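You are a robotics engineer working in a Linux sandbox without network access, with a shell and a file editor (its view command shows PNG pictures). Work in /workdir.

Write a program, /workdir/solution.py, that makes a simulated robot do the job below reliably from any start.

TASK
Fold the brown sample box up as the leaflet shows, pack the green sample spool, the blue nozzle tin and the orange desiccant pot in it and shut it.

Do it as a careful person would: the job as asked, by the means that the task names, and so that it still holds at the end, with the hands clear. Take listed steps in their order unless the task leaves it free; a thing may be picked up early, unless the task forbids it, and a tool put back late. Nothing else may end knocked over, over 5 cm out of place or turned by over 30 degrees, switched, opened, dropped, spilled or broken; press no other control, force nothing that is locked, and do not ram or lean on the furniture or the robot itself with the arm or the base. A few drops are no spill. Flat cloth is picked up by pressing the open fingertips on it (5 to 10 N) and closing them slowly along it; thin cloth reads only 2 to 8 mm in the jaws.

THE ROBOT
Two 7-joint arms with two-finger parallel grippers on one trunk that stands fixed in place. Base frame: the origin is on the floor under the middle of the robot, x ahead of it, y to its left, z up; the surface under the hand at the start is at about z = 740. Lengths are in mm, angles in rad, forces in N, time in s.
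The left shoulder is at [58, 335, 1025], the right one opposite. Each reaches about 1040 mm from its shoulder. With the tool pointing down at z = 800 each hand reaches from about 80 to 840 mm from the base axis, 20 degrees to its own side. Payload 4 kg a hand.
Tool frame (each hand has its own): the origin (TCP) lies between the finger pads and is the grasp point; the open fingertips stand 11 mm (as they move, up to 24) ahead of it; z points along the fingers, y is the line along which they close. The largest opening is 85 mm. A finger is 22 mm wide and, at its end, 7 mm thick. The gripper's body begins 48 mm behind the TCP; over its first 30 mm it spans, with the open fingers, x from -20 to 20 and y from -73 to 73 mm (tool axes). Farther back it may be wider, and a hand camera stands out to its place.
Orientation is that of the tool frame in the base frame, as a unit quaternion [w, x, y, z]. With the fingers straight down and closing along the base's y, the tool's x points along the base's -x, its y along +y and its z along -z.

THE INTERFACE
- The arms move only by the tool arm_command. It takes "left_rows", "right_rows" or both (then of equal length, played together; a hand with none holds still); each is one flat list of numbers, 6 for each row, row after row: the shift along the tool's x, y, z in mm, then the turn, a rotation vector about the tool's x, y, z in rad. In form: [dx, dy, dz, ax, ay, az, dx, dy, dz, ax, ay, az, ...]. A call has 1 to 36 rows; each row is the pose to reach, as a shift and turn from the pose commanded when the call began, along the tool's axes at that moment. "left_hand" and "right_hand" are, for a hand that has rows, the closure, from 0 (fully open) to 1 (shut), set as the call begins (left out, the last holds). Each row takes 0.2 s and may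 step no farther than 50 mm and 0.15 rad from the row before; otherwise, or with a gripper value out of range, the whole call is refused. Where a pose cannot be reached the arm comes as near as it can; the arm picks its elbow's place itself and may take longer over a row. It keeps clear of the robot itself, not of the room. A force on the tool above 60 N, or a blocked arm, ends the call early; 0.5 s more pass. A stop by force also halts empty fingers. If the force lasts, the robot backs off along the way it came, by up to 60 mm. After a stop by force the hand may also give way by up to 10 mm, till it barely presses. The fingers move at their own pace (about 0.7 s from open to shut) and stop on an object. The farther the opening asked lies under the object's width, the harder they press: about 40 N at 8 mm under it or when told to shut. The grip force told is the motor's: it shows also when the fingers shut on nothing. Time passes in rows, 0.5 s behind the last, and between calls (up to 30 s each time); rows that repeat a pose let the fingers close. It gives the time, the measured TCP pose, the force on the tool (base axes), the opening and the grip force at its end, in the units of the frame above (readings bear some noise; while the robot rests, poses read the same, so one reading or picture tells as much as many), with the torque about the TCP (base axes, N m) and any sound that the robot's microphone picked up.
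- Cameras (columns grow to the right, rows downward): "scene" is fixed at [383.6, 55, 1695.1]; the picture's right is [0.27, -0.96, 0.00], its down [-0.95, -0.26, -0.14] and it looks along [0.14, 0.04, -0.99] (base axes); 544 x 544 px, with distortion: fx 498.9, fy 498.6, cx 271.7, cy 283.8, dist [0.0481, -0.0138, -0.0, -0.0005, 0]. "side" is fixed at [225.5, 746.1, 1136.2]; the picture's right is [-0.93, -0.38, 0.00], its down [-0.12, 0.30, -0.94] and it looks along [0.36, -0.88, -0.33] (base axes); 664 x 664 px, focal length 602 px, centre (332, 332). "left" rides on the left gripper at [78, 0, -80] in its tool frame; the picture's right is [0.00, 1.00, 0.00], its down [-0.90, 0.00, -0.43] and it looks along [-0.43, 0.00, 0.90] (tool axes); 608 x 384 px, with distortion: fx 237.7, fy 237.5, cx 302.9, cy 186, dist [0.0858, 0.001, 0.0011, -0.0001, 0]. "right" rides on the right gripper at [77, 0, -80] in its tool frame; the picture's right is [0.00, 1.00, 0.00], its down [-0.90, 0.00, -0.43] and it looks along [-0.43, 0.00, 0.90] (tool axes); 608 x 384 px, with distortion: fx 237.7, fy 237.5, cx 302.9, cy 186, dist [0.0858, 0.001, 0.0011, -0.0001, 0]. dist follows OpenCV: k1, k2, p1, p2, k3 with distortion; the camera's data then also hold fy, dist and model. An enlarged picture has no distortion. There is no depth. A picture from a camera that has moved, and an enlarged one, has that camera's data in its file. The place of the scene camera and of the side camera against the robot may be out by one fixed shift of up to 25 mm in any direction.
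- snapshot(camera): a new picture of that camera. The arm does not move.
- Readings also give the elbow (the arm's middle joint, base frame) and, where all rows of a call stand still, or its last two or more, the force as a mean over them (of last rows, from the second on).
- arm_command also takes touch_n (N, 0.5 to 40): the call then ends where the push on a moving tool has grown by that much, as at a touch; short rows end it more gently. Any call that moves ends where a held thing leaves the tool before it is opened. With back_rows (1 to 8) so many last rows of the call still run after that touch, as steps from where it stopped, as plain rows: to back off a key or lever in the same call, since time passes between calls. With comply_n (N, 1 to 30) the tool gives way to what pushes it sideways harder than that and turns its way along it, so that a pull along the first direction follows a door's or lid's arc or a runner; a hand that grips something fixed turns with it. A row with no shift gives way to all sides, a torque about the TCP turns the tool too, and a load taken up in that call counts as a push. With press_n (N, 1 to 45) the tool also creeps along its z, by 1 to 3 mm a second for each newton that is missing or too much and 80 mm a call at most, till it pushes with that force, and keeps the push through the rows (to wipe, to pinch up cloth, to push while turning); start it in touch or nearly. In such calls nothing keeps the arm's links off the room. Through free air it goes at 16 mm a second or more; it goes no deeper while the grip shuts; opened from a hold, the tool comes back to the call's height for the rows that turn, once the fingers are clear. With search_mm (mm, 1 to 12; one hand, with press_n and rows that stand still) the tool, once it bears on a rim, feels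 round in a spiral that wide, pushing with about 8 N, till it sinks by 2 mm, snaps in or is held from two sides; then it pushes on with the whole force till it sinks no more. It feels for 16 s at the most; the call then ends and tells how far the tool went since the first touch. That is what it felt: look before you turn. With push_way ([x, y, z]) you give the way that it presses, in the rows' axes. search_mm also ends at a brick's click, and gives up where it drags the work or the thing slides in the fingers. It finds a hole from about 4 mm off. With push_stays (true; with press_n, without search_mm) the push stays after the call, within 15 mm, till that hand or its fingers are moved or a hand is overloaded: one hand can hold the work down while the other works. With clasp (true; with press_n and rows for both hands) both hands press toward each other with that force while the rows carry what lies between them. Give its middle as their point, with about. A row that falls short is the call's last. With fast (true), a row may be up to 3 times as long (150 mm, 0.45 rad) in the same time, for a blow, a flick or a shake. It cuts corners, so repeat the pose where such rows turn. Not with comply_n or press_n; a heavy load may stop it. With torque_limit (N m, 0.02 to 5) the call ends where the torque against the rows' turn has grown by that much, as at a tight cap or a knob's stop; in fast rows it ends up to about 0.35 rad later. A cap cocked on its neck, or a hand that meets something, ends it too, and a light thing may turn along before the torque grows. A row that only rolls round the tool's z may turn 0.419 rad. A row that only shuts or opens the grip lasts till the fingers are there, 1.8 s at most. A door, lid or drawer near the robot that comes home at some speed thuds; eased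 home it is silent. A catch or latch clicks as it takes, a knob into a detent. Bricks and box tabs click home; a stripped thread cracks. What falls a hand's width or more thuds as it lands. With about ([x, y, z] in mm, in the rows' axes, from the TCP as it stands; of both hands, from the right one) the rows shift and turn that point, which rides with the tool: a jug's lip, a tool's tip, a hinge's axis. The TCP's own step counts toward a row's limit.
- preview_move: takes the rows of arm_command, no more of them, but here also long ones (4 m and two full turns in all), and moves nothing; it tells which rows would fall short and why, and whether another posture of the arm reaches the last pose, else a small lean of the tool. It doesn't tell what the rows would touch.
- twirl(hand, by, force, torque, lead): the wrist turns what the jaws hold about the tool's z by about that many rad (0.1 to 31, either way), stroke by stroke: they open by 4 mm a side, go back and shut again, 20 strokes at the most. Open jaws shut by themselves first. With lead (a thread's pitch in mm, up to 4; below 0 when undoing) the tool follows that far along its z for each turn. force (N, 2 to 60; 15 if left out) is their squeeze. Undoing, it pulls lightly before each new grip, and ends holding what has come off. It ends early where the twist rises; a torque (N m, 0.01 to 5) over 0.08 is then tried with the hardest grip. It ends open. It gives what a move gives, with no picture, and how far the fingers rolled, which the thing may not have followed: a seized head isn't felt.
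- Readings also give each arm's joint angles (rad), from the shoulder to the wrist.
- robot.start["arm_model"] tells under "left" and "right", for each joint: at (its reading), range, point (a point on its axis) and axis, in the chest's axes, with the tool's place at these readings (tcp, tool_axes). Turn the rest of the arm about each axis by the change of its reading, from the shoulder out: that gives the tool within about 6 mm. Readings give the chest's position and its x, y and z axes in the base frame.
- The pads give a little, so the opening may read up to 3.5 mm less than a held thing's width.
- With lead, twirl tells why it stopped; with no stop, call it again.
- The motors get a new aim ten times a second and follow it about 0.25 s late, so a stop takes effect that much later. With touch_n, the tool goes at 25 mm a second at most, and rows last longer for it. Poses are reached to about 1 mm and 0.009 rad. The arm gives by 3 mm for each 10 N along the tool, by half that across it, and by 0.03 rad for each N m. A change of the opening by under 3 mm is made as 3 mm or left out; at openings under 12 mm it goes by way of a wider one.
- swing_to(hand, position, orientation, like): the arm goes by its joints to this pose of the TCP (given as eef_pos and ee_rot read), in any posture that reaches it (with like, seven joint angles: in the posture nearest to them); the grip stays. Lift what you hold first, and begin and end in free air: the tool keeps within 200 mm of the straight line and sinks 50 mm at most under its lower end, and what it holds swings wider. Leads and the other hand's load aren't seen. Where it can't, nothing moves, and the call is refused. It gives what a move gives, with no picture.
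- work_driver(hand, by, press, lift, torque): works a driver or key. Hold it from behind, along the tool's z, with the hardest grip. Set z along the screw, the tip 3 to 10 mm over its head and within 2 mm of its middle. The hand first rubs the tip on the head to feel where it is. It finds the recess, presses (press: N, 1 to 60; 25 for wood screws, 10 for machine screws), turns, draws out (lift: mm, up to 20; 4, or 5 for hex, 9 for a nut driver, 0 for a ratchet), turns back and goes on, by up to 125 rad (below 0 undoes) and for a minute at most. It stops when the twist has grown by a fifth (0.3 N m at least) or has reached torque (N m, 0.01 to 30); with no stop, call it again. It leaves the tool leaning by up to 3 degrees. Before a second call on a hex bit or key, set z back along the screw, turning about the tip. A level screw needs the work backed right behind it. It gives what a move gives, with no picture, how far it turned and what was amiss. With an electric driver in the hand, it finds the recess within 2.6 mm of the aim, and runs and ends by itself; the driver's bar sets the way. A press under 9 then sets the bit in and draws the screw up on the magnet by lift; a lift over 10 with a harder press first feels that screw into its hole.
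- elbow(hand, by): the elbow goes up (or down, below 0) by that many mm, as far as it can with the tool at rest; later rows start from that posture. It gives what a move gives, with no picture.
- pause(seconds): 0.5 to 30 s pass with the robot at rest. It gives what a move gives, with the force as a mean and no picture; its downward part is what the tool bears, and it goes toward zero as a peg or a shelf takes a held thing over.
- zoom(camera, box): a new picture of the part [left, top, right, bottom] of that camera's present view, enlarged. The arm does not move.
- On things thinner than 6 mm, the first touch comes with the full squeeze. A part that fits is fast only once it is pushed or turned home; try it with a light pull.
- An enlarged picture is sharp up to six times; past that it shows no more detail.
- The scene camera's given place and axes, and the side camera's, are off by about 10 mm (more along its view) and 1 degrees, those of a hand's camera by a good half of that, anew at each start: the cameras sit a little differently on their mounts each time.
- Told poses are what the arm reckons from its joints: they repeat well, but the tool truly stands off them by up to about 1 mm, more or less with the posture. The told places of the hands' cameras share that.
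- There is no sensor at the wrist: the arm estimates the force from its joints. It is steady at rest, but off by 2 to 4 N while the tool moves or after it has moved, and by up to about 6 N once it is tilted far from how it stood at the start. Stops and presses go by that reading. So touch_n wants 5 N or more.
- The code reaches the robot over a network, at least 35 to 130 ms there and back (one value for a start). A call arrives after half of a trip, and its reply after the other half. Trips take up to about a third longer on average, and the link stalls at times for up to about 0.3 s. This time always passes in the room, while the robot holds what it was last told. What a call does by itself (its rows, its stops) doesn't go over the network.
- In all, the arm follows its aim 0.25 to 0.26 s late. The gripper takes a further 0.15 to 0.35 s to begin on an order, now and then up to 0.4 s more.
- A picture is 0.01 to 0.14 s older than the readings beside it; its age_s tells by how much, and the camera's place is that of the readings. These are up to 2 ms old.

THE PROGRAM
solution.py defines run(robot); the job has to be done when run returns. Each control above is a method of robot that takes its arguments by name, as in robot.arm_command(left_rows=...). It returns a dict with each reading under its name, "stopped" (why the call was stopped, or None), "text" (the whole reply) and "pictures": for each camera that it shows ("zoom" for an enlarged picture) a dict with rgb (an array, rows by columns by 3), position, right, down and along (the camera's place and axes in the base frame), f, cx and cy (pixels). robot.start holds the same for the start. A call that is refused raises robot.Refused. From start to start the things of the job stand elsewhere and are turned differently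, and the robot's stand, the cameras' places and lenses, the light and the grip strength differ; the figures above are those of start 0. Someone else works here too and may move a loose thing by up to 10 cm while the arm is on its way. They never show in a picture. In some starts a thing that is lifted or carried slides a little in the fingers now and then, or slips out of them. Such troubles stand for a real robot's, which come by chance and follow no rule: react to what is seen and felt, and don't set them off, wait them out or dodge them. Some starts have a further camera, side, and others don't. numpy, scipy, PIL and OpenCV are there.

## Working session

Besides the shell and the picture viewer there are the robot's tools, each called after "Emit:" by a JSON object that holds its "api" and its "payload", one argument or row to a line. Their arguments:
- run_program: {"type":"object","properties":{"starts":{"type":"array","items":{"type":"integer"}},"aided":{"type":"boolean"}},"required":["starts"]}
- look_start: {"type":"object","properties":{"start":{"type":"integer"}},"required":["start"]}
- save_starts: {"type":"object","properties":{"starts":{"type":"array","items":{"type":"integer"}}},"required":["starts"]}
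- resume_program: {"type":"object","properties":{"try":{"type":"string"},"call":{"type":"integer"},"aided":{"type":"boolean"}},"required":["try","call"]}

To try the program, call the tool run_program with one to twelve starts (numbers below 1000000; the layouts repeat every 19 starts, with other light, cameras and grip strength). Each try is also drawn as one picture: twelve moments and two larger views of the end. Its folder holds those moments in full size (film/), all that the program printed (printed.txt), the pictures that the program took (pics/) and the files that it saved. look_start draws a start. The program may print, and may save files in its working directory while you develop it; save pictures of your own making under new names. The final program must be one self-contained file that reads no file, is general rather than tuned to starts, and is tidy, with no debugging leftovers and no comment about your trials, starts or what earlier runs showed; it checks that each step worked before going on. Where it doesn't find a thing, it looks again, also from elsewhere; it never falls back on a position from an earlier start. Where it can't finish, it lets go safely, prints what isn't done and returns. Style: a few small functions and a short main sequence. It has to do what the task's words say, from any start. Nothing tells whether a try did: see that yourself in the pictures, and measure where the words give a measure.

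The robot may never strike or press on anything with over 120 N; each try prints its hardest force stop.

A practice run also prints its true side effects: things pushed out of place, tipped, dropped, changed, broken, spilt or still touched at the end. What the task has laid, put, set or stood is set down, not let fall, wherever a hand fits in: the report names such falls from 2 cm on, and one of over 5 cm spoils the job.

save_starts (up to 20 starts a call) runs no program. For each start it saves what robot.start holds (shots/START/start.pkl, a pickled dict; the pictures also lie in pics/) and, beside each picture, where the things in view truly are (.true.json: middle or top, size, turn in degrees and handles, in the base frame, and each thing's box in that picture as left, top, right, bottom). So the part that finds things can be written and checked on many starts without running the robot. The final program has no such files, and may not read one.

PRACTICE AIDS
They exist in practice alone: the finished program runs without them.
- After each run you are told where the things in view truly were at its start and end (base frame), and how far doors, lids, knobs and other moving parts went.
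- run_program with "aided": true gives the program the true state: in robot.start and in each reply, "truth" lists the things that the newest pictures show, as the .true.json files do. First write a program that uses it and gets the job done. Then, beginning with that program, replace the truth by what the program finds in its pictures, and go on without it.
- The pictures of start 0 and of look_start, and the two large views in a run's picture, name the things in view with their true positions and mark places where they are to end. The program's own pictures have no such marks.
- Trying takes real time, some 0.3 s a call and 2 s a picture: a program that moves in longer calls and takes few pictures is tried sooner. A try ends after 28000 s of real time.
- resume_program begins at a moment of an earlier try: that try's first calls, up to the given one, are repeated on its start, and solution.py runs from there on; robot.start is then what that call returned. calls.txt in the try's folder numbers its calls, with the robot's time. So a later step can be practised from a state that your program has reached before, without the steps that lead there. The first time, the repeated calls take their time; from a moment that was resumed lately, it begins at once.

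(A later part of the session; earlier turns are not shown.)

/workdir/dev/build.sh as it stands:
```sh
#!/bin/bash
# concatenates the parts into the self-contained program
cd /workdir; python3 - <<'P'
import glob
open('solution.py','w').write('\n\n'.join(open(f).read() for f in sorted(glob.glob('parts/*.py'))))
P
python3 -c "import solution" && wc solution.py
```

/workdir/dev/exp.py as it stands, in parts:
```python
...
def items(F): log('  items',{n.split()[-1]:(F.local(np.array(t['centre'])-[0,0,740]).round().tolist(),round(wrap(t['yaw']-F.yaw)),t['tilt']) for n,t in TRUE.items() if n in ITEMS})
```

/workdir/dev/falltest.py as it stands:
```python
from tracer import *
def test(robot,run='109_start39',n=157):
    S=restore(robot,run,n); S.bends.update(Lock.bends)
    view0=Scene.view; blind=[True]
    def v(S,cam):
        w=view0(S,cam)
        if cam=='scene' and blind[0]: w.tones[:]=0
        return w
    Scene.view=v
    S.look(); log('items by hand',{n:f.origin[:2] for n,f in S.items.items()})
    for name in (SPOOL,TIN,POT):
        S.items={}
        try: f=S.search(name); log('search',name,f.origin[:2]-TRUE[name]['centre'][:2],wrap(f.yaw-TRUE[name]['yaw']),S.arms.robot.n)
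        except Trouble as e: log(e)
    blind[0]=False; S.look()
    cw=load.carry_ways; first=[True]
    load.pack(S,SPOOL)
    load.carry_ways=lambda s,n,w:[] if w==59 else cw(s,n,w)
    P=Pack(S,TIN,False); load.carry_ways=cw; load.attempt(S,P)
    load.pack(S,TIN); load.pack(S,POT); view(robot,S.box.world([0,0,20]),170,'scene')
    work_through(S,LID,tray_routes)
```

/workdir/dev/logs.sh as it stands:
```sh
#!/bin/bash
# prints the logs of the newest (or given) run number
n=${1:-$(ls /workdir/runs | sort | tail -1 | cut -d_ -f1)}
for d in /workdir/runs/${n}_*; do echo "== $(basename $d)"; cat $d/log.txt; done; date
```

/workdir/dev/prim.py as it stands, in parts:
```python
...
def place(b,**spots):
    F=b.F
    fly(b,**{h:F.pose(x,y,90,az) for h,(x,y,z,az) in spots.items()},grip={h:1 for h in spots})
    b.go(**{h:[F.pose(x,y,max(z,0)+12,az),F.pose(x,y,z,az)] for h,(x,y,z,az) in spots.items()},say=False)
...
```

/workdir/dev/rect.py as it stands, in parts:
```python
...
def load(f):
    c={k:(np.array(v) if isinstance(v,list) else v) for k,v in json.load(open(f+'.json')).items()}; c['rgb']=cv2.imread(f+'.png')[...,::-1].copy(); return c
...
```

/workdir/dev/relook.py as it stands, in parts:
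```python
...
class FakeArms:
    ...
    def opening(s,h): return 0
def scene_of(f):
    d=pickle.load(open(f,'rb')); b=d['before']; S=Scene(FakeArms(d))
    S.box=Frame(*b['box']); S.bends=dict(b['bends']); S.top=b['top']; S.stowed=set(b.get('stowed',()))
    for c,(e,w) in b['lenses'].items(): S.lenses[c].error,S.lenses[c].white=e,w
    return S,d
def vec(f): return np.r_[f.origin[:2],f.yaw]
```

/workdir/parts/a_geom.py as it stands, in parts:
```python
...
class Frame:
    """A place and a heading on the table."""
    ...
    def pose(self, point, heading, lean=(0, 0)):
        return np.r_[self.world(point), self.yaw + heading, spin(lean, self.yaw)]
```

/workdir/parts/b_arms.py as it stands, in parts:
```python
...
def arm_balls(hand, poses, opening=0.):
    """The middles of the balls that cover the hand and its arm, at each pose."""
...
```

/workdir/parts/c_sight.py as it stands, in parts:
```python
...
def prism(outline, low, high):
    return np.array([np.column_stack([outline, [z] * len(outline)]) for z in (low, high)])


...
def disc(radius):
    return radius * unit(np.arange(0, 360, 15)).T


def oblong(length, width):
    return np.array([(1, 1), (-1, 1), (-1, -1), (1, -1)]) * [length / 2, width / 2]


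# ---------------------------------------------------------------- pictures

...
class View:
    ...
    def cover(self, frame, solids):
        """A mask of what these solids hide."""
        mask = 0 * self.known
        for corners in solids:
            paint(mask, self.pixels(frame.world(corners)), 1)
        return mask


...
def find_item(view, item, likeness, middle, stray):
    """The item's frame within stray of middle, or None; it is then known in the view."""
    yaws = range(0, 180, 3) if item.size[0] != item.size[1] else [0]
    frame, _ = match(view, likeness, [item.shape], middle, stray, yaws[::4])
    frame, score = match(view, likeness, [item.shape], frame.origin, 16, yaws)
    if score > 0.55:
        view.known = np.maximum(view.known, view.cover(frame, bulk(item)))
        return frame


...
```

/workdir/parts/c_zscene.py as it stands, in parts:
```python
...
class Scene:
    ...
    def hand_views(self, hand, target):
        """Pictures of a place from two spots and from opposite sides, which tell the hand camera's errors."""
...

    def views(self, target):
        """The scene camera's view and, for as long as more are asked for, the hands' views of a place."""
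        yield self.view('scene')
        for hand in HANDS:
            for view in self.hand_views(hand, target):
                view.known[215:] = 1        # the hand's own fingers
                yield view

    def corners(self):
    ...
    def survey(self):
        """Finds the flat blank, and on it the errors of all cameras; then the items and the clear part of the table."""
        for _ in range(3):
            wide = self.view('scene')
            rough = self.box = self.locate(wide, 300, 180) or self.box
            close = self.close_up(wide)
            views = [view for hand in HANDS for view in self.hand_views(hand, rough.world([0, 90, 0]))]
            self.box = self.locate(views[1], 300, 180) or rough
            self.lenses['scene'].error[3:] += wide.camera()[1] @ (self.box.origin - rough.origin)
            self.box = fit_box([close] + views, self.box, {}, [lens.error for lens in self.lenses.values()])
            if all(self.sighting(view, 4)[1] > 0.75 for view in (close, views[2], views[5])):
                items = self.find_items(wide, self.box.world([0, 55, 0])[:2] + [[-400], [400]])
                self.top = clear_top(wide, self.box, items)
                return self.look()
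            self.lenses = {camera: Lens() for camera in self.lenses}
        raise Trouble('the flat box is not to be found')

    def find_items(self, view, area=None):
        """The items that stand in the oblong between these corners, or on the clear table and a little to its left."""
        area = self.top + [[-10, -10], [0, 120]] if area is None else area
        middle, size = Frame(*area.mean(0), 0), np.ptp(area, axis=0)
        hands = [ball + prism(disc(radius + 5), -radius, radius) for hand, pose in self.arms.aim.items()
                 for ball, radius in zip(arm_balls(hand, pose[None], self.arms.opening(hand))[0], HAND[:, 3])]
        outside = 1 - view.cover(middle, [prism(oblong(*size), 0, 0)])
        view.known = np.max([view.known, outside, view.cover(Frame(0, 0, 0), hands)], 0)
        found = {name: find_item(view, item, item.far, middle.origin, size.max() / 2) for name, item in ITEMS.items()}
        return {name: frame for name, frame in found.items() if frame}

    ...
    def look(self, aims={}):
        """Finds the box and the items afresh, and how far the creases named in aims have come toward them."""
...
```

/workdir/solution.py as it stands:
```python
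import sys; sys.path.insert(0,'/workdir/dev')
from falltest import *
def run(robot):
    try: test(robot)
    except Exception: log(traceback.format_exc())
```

```bash
cd /workdir && python3 - <<'E'
import pickle,glob
print({(c,p['rgb'].shape) for f in glob.glob('shots/*/start.pkl') for c,p in pickle.load(open(f,'rb'))['pictures'].items()})
def sub(p,*pairs):
    s=open(p).read()
    for a,b in pairs:
        assert s.count(a)==1,(p,a,s.count(a))
        s=s.replace(a,b)
    open(p,'w').write(s)
sub('parts/c_zscene.py',
('''    def views(self, target):
        """The scene camera's view and, for as long as more are asked for, the hands' views of a place."""
        yield self.view('scene')
        for hand in HANDS:
            for view in self.hand_views(hand, target):
                view.known[215:] = 1        # the hand's own fingers
                yield view
''','''    def overview(self):
        """The scene camera's view, with the hands known in it."""
        view = self.view('scene')
        hands = [ball + prism(disc(radius + 5), -radius, radius) for hand, pose in self.arms.aim.items()
                 for ball, radius in zip(arm_balls(hand, pose[None], self.arms.opening(hand))[0], HAND[:, 3])]
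        view.known = view.cover(Frame(0, 0, 0), hands)
        return view

    def views(self, target):
        """The overview and, for as long as more are asked for, the hands' views of a place, the fingers known."""
        yield self.overview()
        for hand in HANDS:
            for view in reversed(self.hand_views(hand, target)):
                height, width = view.known.shape
                view.known[height * 3 // 5:, abs(np.linspace(-1, 1, width)) > 0.28] = 1
                yield view
'''),
('''            wide = self.view('scene')
            rough =''','''            wide = self.overview()
            rough ='''),
('''        hands = [ball + prism(disc(radius + 5), -radius, radius) for hand, pose in self.arms.aim.items()
                 for ball, radius in zip(arm_balls(hand, pose[None], self.arms.opening(hand))[0], HAND[:, 3])]
        outside = 1 - view.cover(middle, [prism(oblong(*size), 0, 0)])
        view.known = np.max([view.known, outside, view.cover(Frame(0, 0, 0), hands)], 0)
''','''        view.known = np.maximum(view.known, 1 - view.cover(middle, [prism(oblong(*size), 0, 0)]))
'''))
sub('parts/c_sight.py',("frame.origin, 16, yaws)","frame.origin, min(stray, 40), yaws)"))
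s=open('dev/falltest.py').read()
s=s[:s.index("    blind[0]=False")]
open('dev/falltest.py','w').write(s)
E
cat dev/relook.py | head -30
```

```text
{('scene', (544, 544, 3)), ('right', (384, 608, 3)), ('side', (664, 664, 3)), ('left', (384, 608, 3))}
from replay import *
class FakeRobot:
    def __init__(s,d): s.d=d
    def pic(s,k): p=dict(s.d[k]); p['rgb']=cv2.imdecode(p['rgb'],1); return p
    def snapshot(s,camera): return {'pictures':{'scene':s.pic('wide')}}
    def zoom(s,**k): return {'pictures':{'zoom':s.pic('close')}}
class FakeArms:
    def __init__(s,d): s.robot=FakeRobot(d); s.aim=d['before']['aim']
    def opening(s,h): return 0
def scene_of(f):
    d=pickle.load(open(f,'rb')); b=d['before']; S=Scene(FakeArms(d))
    S.box=Frame(*b['box']); S.bends=dict(b['bends']); S.top=b['top']; S.stowed=set(b.get('stowed',()))
    for c,(e,w) in b['lenses'].items(): S.lenses[c].error,S.lenses[c].white=e,w
    return S,d
def vec(f): return np.r_[f.origin[:2],f.yaw]
```

Emit:
{"api": "resume_program", "payload": {
  "try": "109_start39",
  "call": 157,
  "aided": true
}}

```text
start 39: the program ran to its end; ended at 402 s after 45 calls; force stops 0; side effects: none; picture: runs/113_start39/film.png
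truly, at the start (base frame, mm): brown sample box middle [498.0, 44.0, 741.0], turned -94.0 degrees; green sample spool middle [534.0, 223.0, 752.0], turned 136.0 degrees; brown sample box inside top [499.0, 44.0, 743.0], turned -94.0 degrees; blue nozzle tin middle [514.0, -197.0, 750.0], turned -149.0 degrees; orange desiccant pot middle [360.0, -187.0, 754.0], turned -66.0 degrees; brown sample box left side middle [506.0, 156.0, 741.0], turned to 0.0 degrees (shut 90.0, open 0.0); brown sample box left back ear middle [595.0, 149.0, 741.0], turned to 0.0 degrees (shut 90.0, open 0.0); brown sample box left front ear middle [415.0, 163.0, 741.0], turned to -0.0 degrees (shut 90.0, open 0.0); brown sample box right side middle [489.0, -68.0, 741.0], turned to 0.0 degrees (shut 90.0, open 0.0); brown sample box right back ear middle [578.0, -74.0, 741.0], turned to 0.0 degrees (shut 90.0, open 0.0); brown sample box back wall middle [587.0, 37.0, 741.0], turned to -0.0 degrees (shut 90.0, open 0.0); brown sample box front wall middle [408.0, 51.0, 741.0], turned to -0.0 degrees (shut 90.0, open 0.0); brown sample box right front ear middle [398.0, -60.0, 741.0], turned to -0.0 degrees (shut 90.0, open 0.0); brown sample box left lid wing middle [682.0, 133.0, 741.0], turned to 0.0 degrees (shut 90.0, open 0.0); brown sample box wall top middle [384.0, 53.0, 741.0], turned to -0.0 degrees (shut 90.0, open 0.0); brown sample box inner wall middle [361.0, 55.0, 741.0], turned to 0.0 degrees (shut 90.0, open 0.0)
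truly, at the end (base frame, mm): brown sample box middle [498.0, 45.0, 742.0], turned -95.0 degrees; green sample spool middle [534.0, 223.0, 752.0], turned 136.0 degrees; brown sample box inside top [500.0, 45.0, 743.0], turned -95.0 degrees; blue nozzle tin middle [514.0, -197.0, 750.0], turned -149.0 degrees; orange desiccant pot middle [360.0, -187.0, 754.0], turned -66.0 degrees; yellow cloth middle [562.0, 529.0, 758.0], its own corners [[491.0, 600.0, 743.0], [561.0, 522.0, 743.0], [687.0, 484.0, 743.0], [494.0, 516.0, 743.0]], 25% lying open; brown sample box left front ear middle [438.0, 116.0, 762.0], turned to 89.5 degrees (shut 90.0, open 0.0); brown sample box left side middle [506.0, 136.0, 762.0], turned to 90.0 degrees (shut 90.0, open 0.0); planet carrier middle [619.0, -546.0, 758.0], turned -81.0 degrees; brown sample box wall top middle [433.0, 50.0, 782.0], turned to 95.3 degrees (shut 90.0, open 0.0); ring gear middle [579.0, -672.0, 754.0], turned -108.0 degrees; brown sample box front wall middle [429.0, 51.0, 762.0], turned to 89.3 degrees (shut 90.0, open 0.0); brown sample box inner wall middle [436.0, 50.0, 762.0], turned to 85.0 degrees (shut 90.0, open 0.0); brown sample box left back ear middle [572.0, 107.0, 762.0], turned to 84.7 degrees (shut 90.0, open 0.0); brown sample box right side middle [491.0, -46.0, 762.0], turned to 89.9 degrees (shut 90.0, open 0.0)
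truly, parts that move: brown sample box left side turns from 90 (shut) to 0 (open) degrees: 0 at the start, 0 to 90 on the way, 90 at the end; brown sample box left back ear turns from 90 (shut) to 0 (open) degrees: 0 at the start, 0 to 84.7 on the way, 84.7 at the end; brown sample box left front ear turns from 90 (shut) to 0 (open) degrees: -0 at the start, -0 to 89.5 on the way, 89.5 at the end; brown sample box right side turns from 90 (shut) to 0 (open) degrees: 0 at the start, 0 to 89.9 on the way, 89.9 at the end; brown sample box right back ear turns from 90 (shut) to 0 (open) degrees: 0 at the start, 0 to 89.1 on the way, 89.1 at the end; brown sample box back wall turns from 90 (shut) to 0 (open) degrees: -0 at the start, -0.2 to -0 on the way, -0.2 at the end; brown sample box front wall turns from 90 (shut) to 0 (open) degrees: -0 at the start, -0 to 89.3 on the way, 89.3 at the end; brown sample box right front ear turns from 90 (shut) to 0 (open) degrees: -0 at the start, -0 to 89.5 on the way, 89.5 at the end
```

```bash
cd /workdir && dev/logs.sh | grep -v preview | cut -c1-200
```

```text
== 113_start39
  look t346 #167 box [499.   45.2 -95.2] err [-0.3  1.  -0.2] LS=90 top=95 fw=89 iw=85 LBE=85 RS=90 RBE=89 NO  tin NO  pot
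items by hand {'green sample spool': array([535.9, 223.4])}
search green sample spool [1.9 0.4] -136.0 176
search blue nozzle tin [-2.1 -1.6] 179.0 185
search orange desiccant pot [1.9 2.4] 66.0 202
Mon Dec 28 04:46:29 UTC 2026
```

```bash
cd /workdir/dev && cat > ev_regress.py <<'E'
from relook import *
from multiprocessing import Pool
cv2.setNumThreads(1)
def one(f):
    S,d=scene_of(f); S.look(d['aims']); a=d['after']; o=[]
    if abs(vec(S.box)-a['box']).max()>0.6: o.append(('box',vec(S.box)-a['box']))
    if any(abs(S.bends.get(k,0)-v)>1 for k,v in a['bends'].items()): o.append('bends')
    for n in ITEMS:
        if n in S.stowed and n not in S.in_sight: continue
        if (n in S.items)!=(n in a['items']): o.append((n,n in S.items))
        elif n in S.items and np.linalg.norm(vec(S.items[n])[:2]-a['items'][n][:2])>3.1: o.append((n,vec(S.items[n])-a['items'][n],vec(S.items[n])[:2]-d['true'][n]['centre'][:2]))
    return f,o
if __name__=='__main__':
    fs=sorted(glob.glob('/workdir/runs/10[389]_*/look*.pkl'))
    with Pool(8) as p:
        for f,o in p.imap(one,fs):
            if o: print(f[14:],o)
    print(len(fs))
E
nproc; OMP_NUM_THREADS=1 OPENBLAS_NUM_THREADS=1 timeout 560 python3 ev_regress.py 2>&1 | tail -30
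```

```text
2
336
```

```bash
cd /workdir && dev/build.sh && cp -r parts backup/parts_ctx11c && cp solution.py backup/solution_11c.py; grep -nE "open\(|import |/workdir" solution.py
```

```text
 1459  8553 69303 solution.py
12:import contextlib
13:import copy
14:import itertools
15:import re
16:from collections import namedtuple
18:import cv2
19:import numpy as np
20:from scipy.optimize import least_squares
21:from scipy.spatial.transform import Rotation
```

Emit:
{"api": "run_program", "payload": {
  "starts": [57,58,59,60,61,62,63,64,65,66]
}}

```text
start 57: the program ran to its end; ended at 674 s after 389 calls; force stops 0; side effects: none; picture: runs/114_start57/film.png
truly, at the start (base frame, mm): brown sample box middle [439.0, 18.0, 741.0], turned -63.0 degrees; green sample spool middle [587.0, 281.0, 752.0], turned -4.0 degrees; brown sample box inside top [440.0, 19.0, 743.0], turned -63.0 degrees; blue nozzle tin middle [418.0, -199.0, 750.0], turned 10.0 degrees; orange desiccant pot middle [666.0, -98.0, 754.0], turned 102.0 degrees; brown sample box right side middle [489.0, -82.0, 741.0], turned to 0.0 degrees (shut 90.0, open 0.0); brown sample box left lid wing middle [550.0, 189.0, 741.0], turned to 0.0 degrees (shut 90.0, open 0.0); brown sample box left back ear middle [468.0, 158.0, 741.0], turned to 0.0 degrees (shut 90.0, open 0.0); brown sample box right front ear middle [408.0, -123.0, 741.0], turned to -0.0 degrees (shut 90.0, open 0.0); brown sample box right back ear middle [569.0, -42.0, 741.0], turned to 0.0 degrees (shut 90.0, open 0.0); brown sample box lid middle [594.0, 96.0, 741.0], turned to -0.0 degrees (shut 90.0, open 0.0); brown sample box left side middle [388.0, 118.0, 741.0], turned to 0.0 degrees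 (shut 90.0, open 0.0); brown sample box back wall middle [519.0, 58.0, 741.0], turned to -0.0 degrees (shut 90.0, open 0.0); brown sample box lid flap middle [666.0, 132.0, 741.0], turned to 0.0 degrees (shut 90.0, open 0.0); brown sample box right lid wing middle [643.0, 6.0, 741.0], turned to 0.0 degrees (shut 90.0, open 0.0); brown sample box front wall middle [358.0, -23.0, 741.0], turned to -0.0 degrees (shut 90.0, open 0.0)
truly, at the end (base frame, mm): brown sample box middle [488.0, -41.0, 741.0], turned 1.0 degrees; green sample spool middle [443.0, -32.0, 755.0], turned 70.0 degrees; brown sample box inside top [488.0, -39.0, 743.0], turned 1.0 degrees; blue nozzle tin middle [541.0, -35.0, 753.0], turned 89.0 degrees; orange desiccant pot middle [496.0, -20.0, 757.0], turned 177.0 degrees; yellow cloth middle [562.0, 529.0, 758.0], its own corners [[491.0, 600.0, 743.0], [561.0, 522.0, 743.0], [687.0, 484.0, 743.0], [494.0, 516.0, 743.0]], 25% lying open; brown sample box left front ear middle [423.0, -107.0, 762.0], turned to 89.5 degrees (shut 90.0, open 0.0); brown sample box wall top middle [489.0, -107.0, 782.0], turned to 92.0 degrees (shut 90.0, open 0.0); planet carrier middle [619.0, -546.0, 758.0], turned -81.0 degrees; brown sample box front wall middle [489.0, -110.0, 762.0], turned to 89.3 degrees (shut 90.0, open 0.0); brown sample box inner wall middle [489.0, -103.0, 762.0], turned to 87.1 degrees (shut 90.0, open 0.0); brown sample box lid flap middle [489.0, -98.0, 763.0], turned to 85.2 degrees (shut 90.0, open 0.0); ring gear middle [579.0, -672.0, 754.0], turned -108.0 degrees; brown sample box right front ear middle [555.0, -106.0, 762.0], turned to 89.5 degrees (shut 90.0, open 0.0); brown sample box left side middle [397.0, -41.0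, 762.0], turned to 90.0 degrees (shut 90.0, open 0.0); brown sample box left lid wing middle [401.0, -37.0, 766.0], turned to 88.6 degrees (shut 90.0, open 0.0)
truly, parts that move: brown sample box right side turns from 90 (shut) to 0 (open) degrees: 0 at the start, 0 to 155.4 on the way, 90.2 at the end; brown sample box left lid wing turns from 90 (shut) to 0 (open) degrees: 0 at the start, 0 to 157 on the way, 88.6 at the end; brown sample box left back ear turns from 90 (shut) to 0 (open) degrees: 0 at the start, -58.9 to 152.5 on the way, 89.6 at the end; brown sample box right front ear turns from 90 (shut) to 0 (open) degrees: -0 at the start, -61.8 to 144.7 on the way, 89.5 at the end; brown sample box right back ear turns from 90 (shut) to 0 (open) degrees: 0 at the start, -61.7 to 145.1 on the way, 89.3 at the end; brown sample box lid turns from 90 (shut) to 0 (open) degrees: -0 at the start, -9 to 94.2 on the way, 94.2 at the end; brown sample box left side turns from 90 (shut) to 0 (open) degrees: 0 at the start, 0 to 154.5 on the way, 90 at the end; brown sample box back wall turns from 90 (shut) to 0 (open) degrees: -0 at the start, -0.6 to 90.7 on the way, 87 at the end
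The box is folded, packed and shut.

start 58: the program ran to its end; ended at 675 s after 362 calls; force stops 0; side effects: none; picture: runs/114_start58/film.png
truly, at the start (base frame, mm): brown sample box middle [498.0, 44.0, 741.0], turned -94.0 degrees; green sample spool middle [534.0, 223.0, 752.0], turned 136.0 degrees; brown sample box inside top [499.0, 44.0, 743.0], turned -94.0 degrees; blue nozzle tin middle [514.0, -197.0, 750.0], turned -149.0 degrees; orange desiccant pot middle [360.0, -187.0, 754.0], turned -66.0 degrees; brown sample box left side middle [506.0, 156.0, 741.0], turned to 0.0 degrees (shut 90.0, open 0.0); brown sample box left back ear middle [595.0, 149.0, 741.0], turned to 0.0 degrees (shut 90.0, open 0.0); brown sample box left front ear middle [415.0, 163.0, 741.0], turned to -0.0 degrees (shut 90.0, open 0.0); brown sample box back wall middle [587.0, 37.0, 741.0], turned to -0.0 degrees (shut 90.0, open 0.0); brown sample box front wall middle [408.0, 51.0, 741.0], turned to -0.0 degrees (shut 90.0, open 0.0); brown sample box left lid wing middle [682.0, 133.0, 741.0], turned to 0.0 degrees (shut 90.0, open 0.0); brown sample box wall top middle [384.0, 53.0, 741.0], turned to -0.0 degrees (shut 90.0, open 0.0); brown sample box inner wall middle [361.0, 55.0, 741.0], turned to 0.0 degrees (shut 90.0, open 0.0); brown sample box lid middle [672.0, 31.0, 741.0], turned to -0.0 degrees (shut 90.0, open 0.0); brown sample box right front ear middle [398.0, -60.0, 741.0], turned to -0.0 degrees (shut 90.0, open 0.0); brown sample box right side middle [489.0, -68.0, 741.0], turned to 0.0 degrees (shut 90.0, open 0.0)
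truly, at the end (base frame, mm): brown sample box middle [488.0, -41.0, 741.0], turned 0.0 degrees; green sample spool middle [444.0, -28.0, 755.0], turned -134.0 degrees; brown sample box inside top [488.0, -39.0, 743.0], turned 0.0 degrees; blue nozzle tin middle [542.0, -34.0, 753.0], turned -92.0 degrees; orange desiccant pot middle [498.0, -17.0, 757.0], turned 22.0 degrees; yellow cloth middle [562.0, 529.0, 758.0], its own corners [[491.0, 600.0, 743.0], [561.0, 522.0, 743.0], [687.0, 484.0, 743.0], [494.0, 516.0, 743.0]], 25% lying open; brown sample box left front ear middle [422.0, -107.0, 762.0], turned to 89.5 degrees (shut 90.0, open 0.0); brown sample box wall top middle [488.0, -107.0, 782.0], turned to 91.3 degrees (shut 90.0, open 0.0); brown sample box front wall middle [488.0, -110.0, 762.0], turned to 89.3 degrees (shut 90.0, open 0.0); brown sample box inner wall middle [488.0, -103.0, 762.0], turned to 87.7 degrees (shut 90.0, open 0.0); brown sample box lid flap middle [488.0, -99.0, 763.0], turned to 85.0 degrees (shut 90.0, open 0.0); brown sample box right front ear middle [554.0, -107.0, 762.0], turned to 89.5 degrees (shut 90.0, open 0.0); brown sample box left side middle [396.0, -41.0, 762.0], turned to 89.4 degrees (shut 90.0, open 0.0); brown sample box left lid wing middle [401.0, -36.0, 765.0], turned to 88.6 degrees (shut 90.0, open 0.0); brown sample box lid middle [488.0, -34.0, 781.0], turned to 94.4 degrees (shut 90.0, open 0.0); brown sample box left back ear middle [420.0, 25.0, 762.0], turned to 89.3 degrees (shut 90.0, open 0.0)
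truly, parts that move: brown sample box left side turns from 90 (shut) to 0 (open) degrees: 0 at the start, 0 to 154.3 on the way, 89.4 at the end; brown sample box left back ear turns from 90 (shut) to 0 (open) degrees: 0 at the start, -58.2 to 141.7 on the way, 89.3 at the end; brown sample box left front ear turns from 90 (shut) to 0 (open) degrees: -0 at the start, -58.3 to 145.7 on the way, 89.5 at the end; brown sample box back wall turns from 90 (shut) to 0 (open) degrees: -0 at the start, -0.5 to 90.7 on the way, 87.2 at the end; brown sample box front wall turns from 90 (shut) to 0 (open) degrees: -0 at the start, -0.1 to 90.7 on the way, 89.3 at the end; brown sample box left lid wing turns from 90 (shut) to 0 (open) degrees: 0 at the start, -0.1 to 156.4 on the way, 88.6 at the end; brown sample box wall top turns from 90 (shut) to 0 (open) degrees: -0 at the start, -0 to 97.1 on the way, 91.3 at the end; brown sample box inner wall turns from 90 (shut) to 0 (open) degrees: 0 at the start, 0 to 109.1 on the way, 87.7 at the end
The box is folded, packed and shut.

start 59: the program ran to its end; ended at 660 s after 375 calls; force stops 0; side effects: none; picture: runs/114_start59/film.png
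truly, at the start (base frame, mm): brown sample box middle [543.0, 23.0, 741.0], turned -74.0 degrees; green sample spool middle [767.0, 289.0, 752.0], turned 30.0 degrees; brown sample box inside top [545.0, 23.0, 743.0], turned -74.0 degrees; blue nozzle tin middle [521.0, -162.0, 750.0], turned -169.0 degrees; orange desiccant pot middle [755.0, -107.0, 754.0], turned -13.0 degrees; brown sample box left front ear middle [425.0, 106.0, 741.0], turned to -0.0 degrees (shut 90.0, open 0.0); brown sample box left side middle [513.0, 131.0, 741.0], turned to 0.0 degrees (shut 90.0, open 0.0); brown sample box right front ear middle [485.0, -109.0, 741.0], turned to -0.0 degrees (shut 90.0, open 0.0); brown sample box inner wall middle [411.0, -14.0, 741.0], turned to -0.0 degrees (shut 90.0, open 0.0); brown sample box front wall middle [457.0, -1.0, 741.0], turned to -0.0 degrees (shut 90.0, open 0.0); brown sample box wall top middle [434.0, -8.0, 741.0], turned to -0.0 degrees (shut 90.0, open 0.0); brown sample box left back ear middle [599.0, 154.0, 741.0], turned to 0.0 degrees (shut 90.0, open 0.0); brown sample box right side middle [573.0, -85.0, 741.0], turned to 0.0 degrees (shut 90.0, open 0.0); brown sample box back wall middle [630.0, 47.0, 741.0], turned to -0.0 degrees (shut 90.0, open 0.0); brown sample box right back ear middle [659.0, -61.0, 741.0], turned to 0.0 degrees (shut 90.0, open 0.0); brown sample box left lid wing middle [686.0, 169.0, 741.0], turned to 0.0 degrees (shut 90.0, open 0.0)
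truly, at the end (base frame, mm): brown sample box middle [486.0, -42.0, 741.0], turned 0.0 degrees; green sample spool middle [442.0, -33.0, 755.0], turned 179.0 degrees; brown sample box inside top [486.0, -41.0, 743.0], turned 0.0 degrees; blue nozzle tin middle [539.0, -37.0, 753.0], turned -91.0 degrees; orange desiccant pot middle [492.0, -21.0, 757.0], turned 152.0 degrees; brown sample box left front ear middle [420.0, -108.0, 762.0], turned to 89.5 degrees (shut 90.0, open 0.0); brown sample box wall top middle [486.0, -108.0, 782.0], turned to 92.4 degrees (shut 90.0, open 0.0); brown sample box front wall middle [486.0, -112.0, 762.0], turned to 89.3 degrees (shut 90.0, open 0.0); brown sample box inner wall middle [486.0, -105.0, 762.0], turned to 86.6 degrees (shut 90.0, open 0.0); brown sample box lid flap middle [486.0, -100.0, 765.0], turned to 85.6 degrees (shut 90.0, open 0.0); brown sample box right front ear middle [552.0, -109.0, 762.0], turned to 89.5 degrees (shut 90.0, open 0.0); brown sample box left side middle [395.0, -42.0, 762.0], turned to 90.1 degrees (shut 90.0, open 0.0); brown sample box left lid wing middle [399.0, -37.0, 766.0], turned to 89.9 degrees (shut 90.0, open 0.0); yellow cloth middle [663.0, 579.0, 758.0], its own corners [[591.0, 649.0, 743.0], [661.0, 572.0, 743.0], [788.0, 534.0, 743.0], [594.0, 566.0, 743.0]], 25% lying open; brown sample box lid middle [486.0, -35.0, 782.0], turned to 93.8 degrees (shut 90.0, open 0.0); brown sample box left back ear middle [418.0, 24.0, 762.0], turned to 89.3 degrees (shut 90.0, open 0.0)
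truly, parts that move: brown sample box left front ear turns from 90 (shut) to 0 (open) degrees: -0 at the start, -58.8 to 148 on the way, 89.5 at the end; brown sample box left side turns from 90 (shut) to 0 (open) degrees: 0 at the start, 0 to 154.5 on the way, 90.1 at the end; brown sample box right front ear turns from 90 (shut) to 0 (open) degrees: -0 at the start, -50.4 to 143.1 on the way, 89.5 at the end; brown sample box inner wall turns from 90 (shut) to 0 (open) degrees: -0 at the start, -0.1 to 98 on the way, 86.6 at the end; brown sample box front wall turns from 90 (shut) to 0 (open) degrees: -0 at the start, -0.1 to 90.8 on the way, 89.3 at the end; brown sample box wall top turns from 90 (shut) to 0 (open) degrees: -0 at the start, -0 to 98.4 on the way, 92.4 at the end; brown sample box left back ear turns from 90 (shut) to 0 (open) degrees: 0 at the start, -58.7 to 151.9 on the way, 89.3 at the end; brown sample box right side turns from 90 (shut) to 0 (open) degrees: 0 at the start, 0 to 152.1 on the way, 90.2 at the end
The box is folded, packed and shut.

start 60: the program ran to its end; ended at 650 s after 352 calls; force stops 0; side effects: none; picture: runs/114_start60/film.png
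truly, at the start (base frame, mm): brown sample box middle [520.0, 39.0, 741.0], turned -109.0 degrees; green sample spool middle [582.0, 217.0, 752.0], turned 147.0 degrees; brown sample box inside top [521.0, 38.0, 743.0], turned -109.0 degrees; blue nozzle tin middle [568.0, -202.0, 750.0], turned -158.0 degrees; orange desiccant pot middle [705.0, -194.0, 754.0], turned 147.0 degrees; brown sample box left side middle [556.0, 145.0, 741.0], turned to 0.0 degrees (shut 90.0, open 0.0); brown sample box left front ear middle [469.0, 174.0, 741.0], turned to -0.0 degrees (shut 90.0, open 0.0); brown sample box right back ear middle [568.0, -96.0, 741.0], turned to 0.0 degrees (shut 90.0, open 0.0); brown sample box front wall middle [435.0, 67.0, 741.0], turned to -0.0 degrees (shut 90.0, open 0.0); brown sample box left back ear middle [640.0, 116.0, 741.0], turned to 0.0 degrees (shut 90.0, open 0.0); brown sample box right side middle [484.0, -68.0, 741.0], turned to 0.0 degrees (shut 90.0, open 0.0); brown sample box wall top middle [412.0, 75.0, 741.0], turned to -0.0 degrees (shut 90.0, open 0.0); brown sample box inner wall middle [390.0, 83.0, 741.0], turned to -0.0 degrees (shut 90.0, open 0.0); brown sample box back wall middle [605.0, 10.0, 741.0], turned to -0.0 degrees (shut 90.0, open 0.0); brown sample box right lid wing middle [654.0, -115.0, 741.0], turned to 0.0 degrees (shut 90.0, open 0.0); brown sample box right front ear middle [397.0, -38.0, 741.0], turned to -0.0 degrees (shut 90.0, open 0.0)
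truly, at the end (base frame, mm): brown sample box middle [487.0, -45.0, 741.0], turned 0.0 degrees; green sample spool middle [441.0, -32.0, 755.0], turned -110.0 degrees; brown sample box inside top [487.0, -43.0, 743.0], turned 0.0 degrees; blue nozzle tin middle [541.0, -41.0, 753.0], turned -92.0 degrees; orange desiccant pot middle [495.0, -24.0, 757.0], turned -108.0 degrees; brown sample box left front ear middle [421.0, -110.0, 762.0], turned to 89.5 degrees (shut 90.0, open 0.0); brown sample box wall top middle [487.0, -111.0, 782.0], turned to 91.4 degrees (shut 90.0, open 0.0); brown sample box front wall middle [487.0, -114.0, 762.0], turned to 89.3 degrees (shut 90.0, open 0.0); brown sample box inner wall middle [487.0, -107.0, 762.0], turned to 87.6 degrees (shut 90.0, open 0.0); brown sample box lid flap middle [487.0, -102.0, 760.0], turned to 84.0 degrees (shut 90.0, open 0.0); yellow cloth middle [662.0, 529.0, 758.0], its own corners [[591.0, 600.0, 743.0], [661.0, 522.0, 743.0], [787.0, 484.0, 743.0], [594.0, 516.0, 743.0]], 25% lying open; brown sample box right front ear middle [552.0, -111.0, 762.0], turned to 89.5 degrees (shut 90.0, open 0.0); brown sample box left side middle [395.0, -44.0, 762.0], turned to 90.1 degrees (shut 90.0, open 0.0); brown sample box left lid wing middle [400.0, -39.0, 764.0], turned to 90.5 degrees (shut 90.0, open 0.0); brown sample box lid middle [487.0, -38.0, 780.0], turned to 95.5 degrees (shut 90.0, open 0.0); brown sample box left back ear middle [419.0, 22.0, 762.0], turned to 89.3 degrees (shut 90.0, open 0.0)
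truly, parts that move: brown sample box left side turns from 90 (shut) to 0 (open) degrees: 0 at the start, 0 to 153.3 on the way, 90.1 at the end; brown sample box left front ear turns from 90 (shut) to 0 (open) degrees: -0 at the start, -54.4 to 143.6 on the way, 89.5 at the end; brown sample box right back ear turns from 90 (shut) to 0 (open) degrees: 0 at the start, -55 to 152.8 on the way, 89.3 at the end; brown sample box front wall turns from 90 (shut) to 0 (open) degrees: -0 at the start, -0.1 to 90.7 on the way, 89.3 at the end; brown sample box left back ear turns from 90 (shut) to 0 (open) degrees: 0 at the start, -54.4 to 146 on the way, 89.3 at the end; brown sample box right side turns from 90 (shut) to 0 (open) degrees: 0 at the start, 0 to 153.4 on the way, 90.4 at the end; brown sample box wall top turns from 90 (shut) to 0 (open) degrees: -0 at the start, -0.1 to 98.5 on the way, 91.4 at the end; brown sample box inner wall turns from 90 (shut) to 0 (open) degrees: -0 at the start, -0.2 to 109.3 on the way, 87.6 at the end
The box is folded, packed and shut.

start 61: the program ran to its end; ended at 673 s after 366 calls; force stops 0; side effects: none; picture: runs/114_start61/film.png
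truly, at the start (base frame, mm): brown sample box middle [580.0, -11.0, 741.0], turned -98.0 degrees; green sample spool middle [624.0, 188.0, 752.0], turned 19.0 degrees; brown sample box inside top [581.0, -12.0, 743.0], turned -98.0 degrees; blue nozzle tin middle [556.0, -253.0, 750.0], turned -55.0 degrees; orange desiccant pot middle [781.0, -208.0, 754.0], turned -114.0 degrees; brown sample box left front ear middle [506.0, 113.0, 741.0], turned to -0.0 degrees (shut 90.0, open 0.0); brown sample box left side middle [596.0, 100.0, 741.0], turned to 0.0 degrees (shut 90.0, open 0.0); brown sample box front wall middle [491.0, 2.0, 741.0], turned to -0.0 degrees (shut 90.0, open 0.0); brown sample box wall top middle [467.0, 5.0, 741.0], turned to -0.0 degrees (shut 90.0, open 0.0); brown sample box inner wall middle [444.0, 9.0, 741.0], turned to -0.0 degrees (shut 90.0, open 0.0); brown sample box left back ear middle [684.0, 86.0, 741.0], turned to 0.0 degrees (shut 90.0, open 0.0); brown sample box right front ear middle [473.0, -109.0, 741.0], turned to -0.0 degrees (shut 90.0, open 0.0); brown sample box back wall middle [669.0, -24.0, 741.0], turned to -0.0 degrees (shut 90.0, open 0.0); brown sample box right side middle [563.0, -122.0, 741.0], turned to 0.0 degrees (shut 90.0, open 0.0); brown sample box left lid wing middle [770.0, 64.0, 741.0], turned to 0.0 degrees (shut 90.0, open 0.0); brown sample box right back ear middle [651.0, -135.0, 741.0], turned to 0.0 degrees (shut 90.0, open 0.0)
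truly, at the end (base frame, mm): brown sample box middle [538.0, -43.0, 741.0], turned 1.0 degrees; green sample spool middle [492.0, -33.0, 755.0], turned 109.0 degrees; brown sample box inside top [538.0, -42.0, 743.0], turned 1.0 degrees; blue nozzle tin middle [591.0, -36.0, 753.0], turned 92.0 degrees; orange desiccant pot middle [546.0, -21.0, 757.0], turned 6.0 degrees; brown sample box left front ear middle [474.0, -110.0, 762.0], turned to 89.5 degrees (shut 90.0, open 0.0); brown sample box wall top middle [539.0, -109.0, 783.0], turned to 88.6 degrees (shut 90.0, open 0.0); brown sample box front wall middle [540.0, -113.0, 762.0], turned to 89.3 degrees (shut 90.0, open 0.0); brown sample box inner wall middle [539.0, -106.0, 763.0], turned to 90.4 degrees (shut 90.0, open 0.0); brown sample box lid flap middle [539.0, -101.0, 764.0], turned to 85.5 degrees (shut 90.0, open 0.0); brown sample box left side middle [447.0, -45.0, 762.0], turned to 90.4 degrees (shut 90.0, open 0.0); brown sample box left lid wing middle [451.0, -40.0, 766.0], turned to 89.8 degrees (shut 90.0, open 0.0); yellow cloth middle [713.0, 479.0, 758.0], its own corners [[641.0, 550.0, 743.0], [711.0, 472.0, 743.0], [838.0, 435.0, 743.0], [644.0, 466.0, 743.0]], 25% lying open; brown sample box right front ear middle [605.0, -108.0, 762.0], turned to 89.5 degrees (shut 90.0, open 0.0); brown sample box lid middle [538.0, -36.0, 781.0], turned to 93.9 degrees (shut 90.0, open 0.0); brown sample box left back ear middle [469.0, 21.0, 762.0], turned to 89.3 degrees (shut 90.0, open 0.0)
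truly, parts that move: brown sample box left front ear turns from 90 (shut) to 0 (open) degrees: -0 at the start, -53.7 to 143.5 on the way, 89.5 at the end; brown sample box left side turns from 90 (shut) to 0 (open) degrees: 0 at the start, 0 to 153.1 on the way, 90.4 at the end; brown sample box front wall turns from 90 (shut) to 0 (open) degrees: -0 at the start, -0.2 to 90.8 on the way, 89.3 at the end; brown sample box wall top turns from 90 (shut) to 0 (open) degrees: -0 at the start, -1.1 to 98.4 on the way, 88.6 at the end; brown sample box inner wall turns from 90 (shut) to 0 (open) degrees: -0 at the start, -1.7 to 109 on the way, 90.4 at the end; brown sample box left back ear turns from 90 (shut) to 0 (open) degrees: 0 at the start, -53.7 to 146 on the way, 89.3 at the end; brown sample box right front ear turns from 90 (shut) to 0 (open) degrees: -0 at the start, -57.5 to 153.7 on the way, 89.5 at the end; brown sample box back wall turns from 90 (shut) to 0 (open) degrees: -0 at the start, -0.7 to 90.7 on the way, 87 at the end
The box is folded, packed and shut.

start 62: the program ran to its end; ended at 715 s after 413 calls; force stops 0; side effects: none; picture: runs/114_start62/film.png
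truly, at the start (base frame, mm): brown sample box middle [512.0, -54.0, 741.0], turned -69.0 degrees; green sample spool middle [559.0, 197.0, 752.0], turned 22.0 degrees; brown sample box inside top [513.0, -53.0, 743.0], turned -69.0 degrees; blue nozzle tin middle [422.0, -258.0, 750.0], turned -37.0 degrees; orange desiccant pot middle [642.0, -249.0, 754.0], turned -116.0 degrees; brown sample box right front ear middle [466.0, -191.0, 741.0], turned to -0.0 degrees (shut 90.0, open 0.0); brown sample box left side middle [472.0, 51.0, 741.0], turned to 0.0 degrees (shut 90.0, open 0.0); brown sample box right side middle [551.0, -159.0, 741.0], turned to 0.0 degrees (shut 90.0, open 0.0); brown sample box left front ear middle [387.0, 19.0, 741.0], turned to -0.0 degrees (shut 90.0, open 0.0); brown sample box left back ear middle [555.0, 82.0, 741.0], turned to 0.0 degrees (shut 90.0, open 0.0); planet carrier middle [669.0, -596.0, 758.0], turned -81.0 degrees; brown sample box right back ear middle [634.0, -127.0, 741.0], turned to 0.0 degrees (shut 90.0, open 0.0); brown sample box front wall middle [428.0, -86.0, 741.0], turned to -0.0 degrees (shut 90.0, open 0.0); brown sample box back wall middle [596.0, -22.0, 741.0], turned to -0.0 degrees (shut 90.0, open 0.0); brown sample box left lid wing middle [641.0, 104.0, 741.0], turned to 0.0 degrees (shut 90.0, open 0.0); brown sample box wall top middle [405.0, -94.0, 741.0], turned to -0.0 degrees (shut 90.0, open 0.0)
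truly, at the end (base frame, mm): brown sample box middle [489.0, -45.0, 741.0], turned 1.0 degrees; green sample spool middle [445.0, -37.0, 755.0], turned 98.0 degrees; brown sample box inside top [489.0, -43.0, 743.0], turned 1.0 degrees; blue nozzle tin middle [539.0, -38.0, 753.0], turned 90.0 degrees; orange desiccant pot middle [495.0, -23.0, 757.0], turned -26.0 degrees; yellow cloth middle [613.0, 479.0, 758.0], its own corners [[541.0, 550.0, 743.0], [611.0, 472.0, 743.0], [738.0, 434.0, 743.0], [544.0, 466.0, 743.0]], 25% lying open; brown sample box left front ear middle [425.0, -112.0, 762.0], turned to 89.5 degrees (shut 90.0, open 0.0); brown sample box wall top middle [490.0, -111.0, 783.0], turned to 90.3 degrees (shut 90.0, open 0.0); brown sample box front wall middle [491.0, -114.0, 762.0], turned to 89.3 degrees (shut 90.0, open 0.0); brown sample box inner wall middle [490.0, -107.0, 762.0], turned to 88.7 degrees (shut 90.0, open 0.0); brown sample box lid flap middle [490.0, -102.0, 764.0], turned to 85.5 degrees (shut 90.0, open 0.0); brown sample box right front ear middle [556.0, -110.0, 762.0], turned to 89.5 degrees (shut 90.0, open 0.0); brown sample box left side middle [398.0, -46.0, 762.0], turned to 89.9 degrees (shut 90.0, open 0.0); brown sample box left lid wing middle [402.0, -41.0, 766.0], turned to 89.5 degrees (shut 90.0, open 0.0); brown sample box lid middle [489.0, -38.0, 782.0], turned to 93.8 degrees (shut 90.0, open 0.0); planet carrier middle [669.0, -596.0, 758.0], turned -81.0 degrees
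truly, parts that move: brown sample box right front ear turns from 90 (shut) to 0 (open) degrees: -0 at the start, -52.6 to 143.8 on the way, 89.5 at the end; brown sample box left side turns from 90 (shut) to 0 (open) degrees: 0 at the start, 0 to 156.5 on the way, 89.9 at the end; brown sample box right side turns from 90 (shut) to 0 (open) degrees: 0 at the start, 0 to 152.7 on the way, 90.3 at the end; brown sample box left front ear turns from 90 (shut) to 0 (open) degrees: -0 at the start, -65.4 to 145.7 on the way, 89.5 at the end; brown sample box left back ear turns from 90 (shut) to 0 (open) degrees: 0 at the start, -65.4 to 152 on the way, 89.3 at the end; brown sample box right back ear turns from 90 (shut) to 0 (open) degrees: 0 at the start, -52.5 to 146.1 on the way, 89.3 at the end; brown sample box front wall turns from 90 (shut) to 0 (open) degrees: -0 at the start, -0.2 to 90.7 on the way, 89.3 at the end; brown sample box back wall turns from 90 (shut) to 0 (open) degrees: -0 at the start, -0.3 to 90.7 on the way, 87 at the end
The box is folded, packed and shut.

start 63: the program ran to its end; ended at 741 s after 396 calls; force stops 0; side effects: none; picture: runs/114_start63/film.png
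truly, at the start (base frame, mm): brown sample box middle [473.0, 43.0, 741.0], turned -88.0 degrees; green sample spool middle [431.0, 245.0, 752.0], turned 18.0 degrees; brown sample box inside top [475.0, 43.0, 743.0], turned -88.0 degrees; blue nozzle tin middle [487.0, -152.0, 750.0], turned 33.0 degrees; orange desiccant pot middle [373.0, -145.0, 754.0], turned 95.0 degrees; brown sample box left side middle [470.0, 155.0, 741.0], turned to 0.0 degrees (shut 90.0, open 0.0); brown sample box left back ear middle [559.0, 158.0, 741.0], turned to 0.0 degrees (shut 90.0, open 0.0); brown sample box right side middle [477.0, -69.0, 741.0], turned to 0.0 degrees (shut 90.0, open 0.0); brown sample box right front ear middle [385.0, -71.0, 741.0], turned to -0.0 degrees (shut 90.0, open 0.0); brown sample box left front ear middle [378.0, 152.0, 741.0], turned to -0.0 degrees (shut 90.0, open 0.0); brown sample box left lid wing middle [647.0, 151.0, 741.0], turned to 0.0 degrees (shut 90.0, open 0.0); brown sample box right back ear middle [566.0, -66.0, 741.0], turned to 0.0 degrees (shut 90.0, open 0.0); brown sample box back wall middle [563.0, 46.0, 741.0], turned to -0.0 degrees (shut 90.0, open 0.0); brown sample box front wall middle [383.0, 40.0, 741.0], turned to -0.0 degrees (shut 90.0, open 0.0); brown sample box wall top middle [360.0, 40.0, 741.0], turned to -0.0 degrees (shut 90.0, open 0.0); brown sample box lid middle [647.0, 49.0, 741.0], turned to 0.0 degrees (shut 90.0, open 0.0)
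truly, at the end (base frame, mm): brown sample box middle [494.0, -50.0, 741.0], turned 2.0 degrees; green sample spool middle [449.0, -41.0, 755.0], turned 109.0 degrees; brown sample box inside top [494.0, -48.0, 743.0], turned 2.0 degrees; blue nozzle tin middle [546.0, -43.0, 753.0], turned 89.0 degrees; orange desiccant pot middle [500.0, -28.0, 757.0], turned -175.0 degrees; planet carrier middle [569.0, -496.0, 758.0], turned -81.0 degrees; yellow cloth middle [512.0, 579.0, 758.0], its own corners [[441.0, 650.0, 743.0], [511.0, 572.0, 743.0], [637.0, 534.0, 743.0], [444.0, 566.0, 743.0]], 25% lying open; ring gear middle [529.0, -622.0, 754.0], turned -108.0 degrees; brown sample box left front ear middle [430.0, -118.0, 762.0], turned to 89.5 degrees (shut 90.0, open 0.0); brown sample box wall top middle [496.0, -116.0, 782.0], turned to 91.1 degrees (shut 90.0, open 0.0); brown sample box front wall middle [496.0, -119.0, 762.0], turned to 89.3 degrees (shut 90.0, open 0.0); brown sample box inner wall middle [496.0, -112.0, 762.0], turned to 87.9 degrees (shut 90.0, open 0.0); brown sample box lid flap middle [496.0, -108.0, 765.0], turned to 85.6 degrees (shut 90.0, open 0.0); brown sample box left side middle [402.0, -53.0, 762.0], turned to 89.9 degrees (shut 90.0, open 0.0); brown sample box left lid wing middle [406.0, -49.0, 766.0], turned to 90.0 degrees (shut 90.0, open 0.0); brown sample box right front ear middle [562.0, -113.0, 762.0], turned to 89.5 degrees (shut 90.0, open 0.0)
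truly, parts that move: brown sample box left side turns from 90 (shut) to 0 (open) degrees: 0 at the start, 0 to 153.6 on the way, 89.9 at the end; brown sample box left back ear turns from 90 (shut) to 0 (open) degrees: 0 at the start, -55.7 to 151.5 on the way, 89.3 at the end; brown sample box right side turns from 90 (shut) to 0 (open) degrees: 0 at the start, 0 to 153.7 on the way, 90.2 at the end; brown sample box right front ear turns from 90 (shut) to 0 (open) degrees: -0 at the start, -56 to 150.7 on the way, 89.5 at the end; brown sample box left front ear turns from 90 (shut) to 0 (open) degrees: -0 at the start, -55.8 to 147.6 on the way, 89.5 at the end; brown sample box left lid wing turns from 90 (shut) to 0 (open) degrees: 0 at the start, 0 to 155.7 on the way, 90 at the end; brown sample box right back ear turns from 90 (shut) to 0 (open) degrees: 0 at the start, -55.9 to 153 on the way, 89.3 at the end; brown sample box back wall turns from 90 (shut) to 0 (open) degrees: -0 at the start, -0.3 to 90.7 on the way, 86.9 at the end
The box is folded, packed and shut.

start 64: the program ran to its end; ended at 674 s after 343 calls; force stops 0; side effects: none; picture: runs/114_start64/film.png
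truly, at the start (base frame, mm): brown sample box middle [601.0, -5.0, 741.0], turned -81.0 degrees; green sample spool middle [617.0, 187.0, 752.0], turned 175.0 degrees; brown sample box inside top [603.0, -5.0, 743.0], turned -81.0 degrees; blue nozzle tin middle [484.0, -224.0, 750.0], turned 10.0 degrees; orange desiccant pot middle [632.0, -207.0, 754.0], turned 23.0 degrees; brown sample box left front ear middle [494.0, 92.0, 741.0], turned to -0.0 degrees (shut 90.0, open 0.0); brown sample box left side middle [584.0, 106.0, 741.0], turned to 0.0 degrees (shut 90.0, open 0.0); brown sample box left back ear middle [672.0, 119.0, 741.0], turned to 0.0 degrees (shut 90.0, open 0.0); brown sample box front wall middle [513.0, -19.0, 741.0], turned to -0.0 degrees (shut 90.0, open 0.0); brown sample box wall top middle [489.0, -22.0, 741.0], turned to -0.0 degrees (shut 90.0, open 0.0); brown sample box inner wall middle [466.0, -26.0, 741.0], turned to 0.0 degrees (shut 90.0, open 0.0); brown sample box back wall middle [690.0, 8.0, 741.0], turned to -0.0 degrees (shut 90.0, open 0.0); brown sample box left lid wing middle [761.0, 123.0, 741.0], turned to 0.0 degrees (shut 90.0, open 0.0); brown sample box right front ear middle [528.0, -130.0, 741.0], turned to -0.0 degrees (shut 90.0, open 0.0); brown sample box right side middle [618.0, -116.0, 741.0], turned to 0.0 degrees (shut 90.0, open 0.0); brown sample box lid middle [774.0, 21.0, 741.0], turned to -0.0 degrees (shut 90.0, open 0.0)
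truly, at the end (base frame, mm): brown sample box middle [487.0, -42.0, 741.0], turned 0.0 degrees; green sample spool middle [442.0, -31.0, 755.0], turned -113.0 degrees; brown sample box inside top [487.0, -41.0, 743.0], turned 0.0 degrees; blue nozzle tin middle [536.0, -37.0, 753.0], turned 89.0 degrees; orange desiccant pot middle [494.0, -22.0, 757.0], turned 97.0 degrees; brown sample box left front ear middle [421.0, -108.0, 762.0], turned to 89.5 degrees (shut 90.0, open 0.0); brown sample box wall top middle [487.0, -108.0, 782.0], turned to 91.4 degrees (shut 90.0, open 0.0); brown sample box front wall middle [487.0, -112.0, 762.0], turned to 89.3 degrees (shut 90.0, open 0.0); brown sample box inner wall middle [487.0, -105.0, 762.0], turned to 87.6 degrees (shut 90.0, open 0.0); brown sample box lid flap middle [487.0, -100.0, 765.0], turned to 85.6 degrees (shut 90.0, open 0.0); yellow cloth middle [663.0, 479.0, 758.0], its own corners [[591.0, 550.0, 743.0], [661.0, 472.0, 743.0], [788.0, 434.0, 743.0], [594.0, 466.0, 743.0]], 25% lying open; brown sample box right front ear middle [553.0, -109.0, 762.0], turned to 89.5 degrees (shut 90.0, open 0.0); brown sample box left side middle [396.0, -42.0, 762.0], turned to 89.8 degrees (shut 90.0, open 0.0); brown sample box left lid wing middle [400.0, -37.0, 766.0], turned to 90.3 degrees (shut 90.0, open 0.0); brown sample box lid middle [487.0, -35.0, 782.0], turned to 93.8 degrees (shut 90.0, open 0.0); brown sample box left back ear middle [419.0, 24.0, 762.0], turned to 89.3 degrees (shut 90.0, open 0.0)
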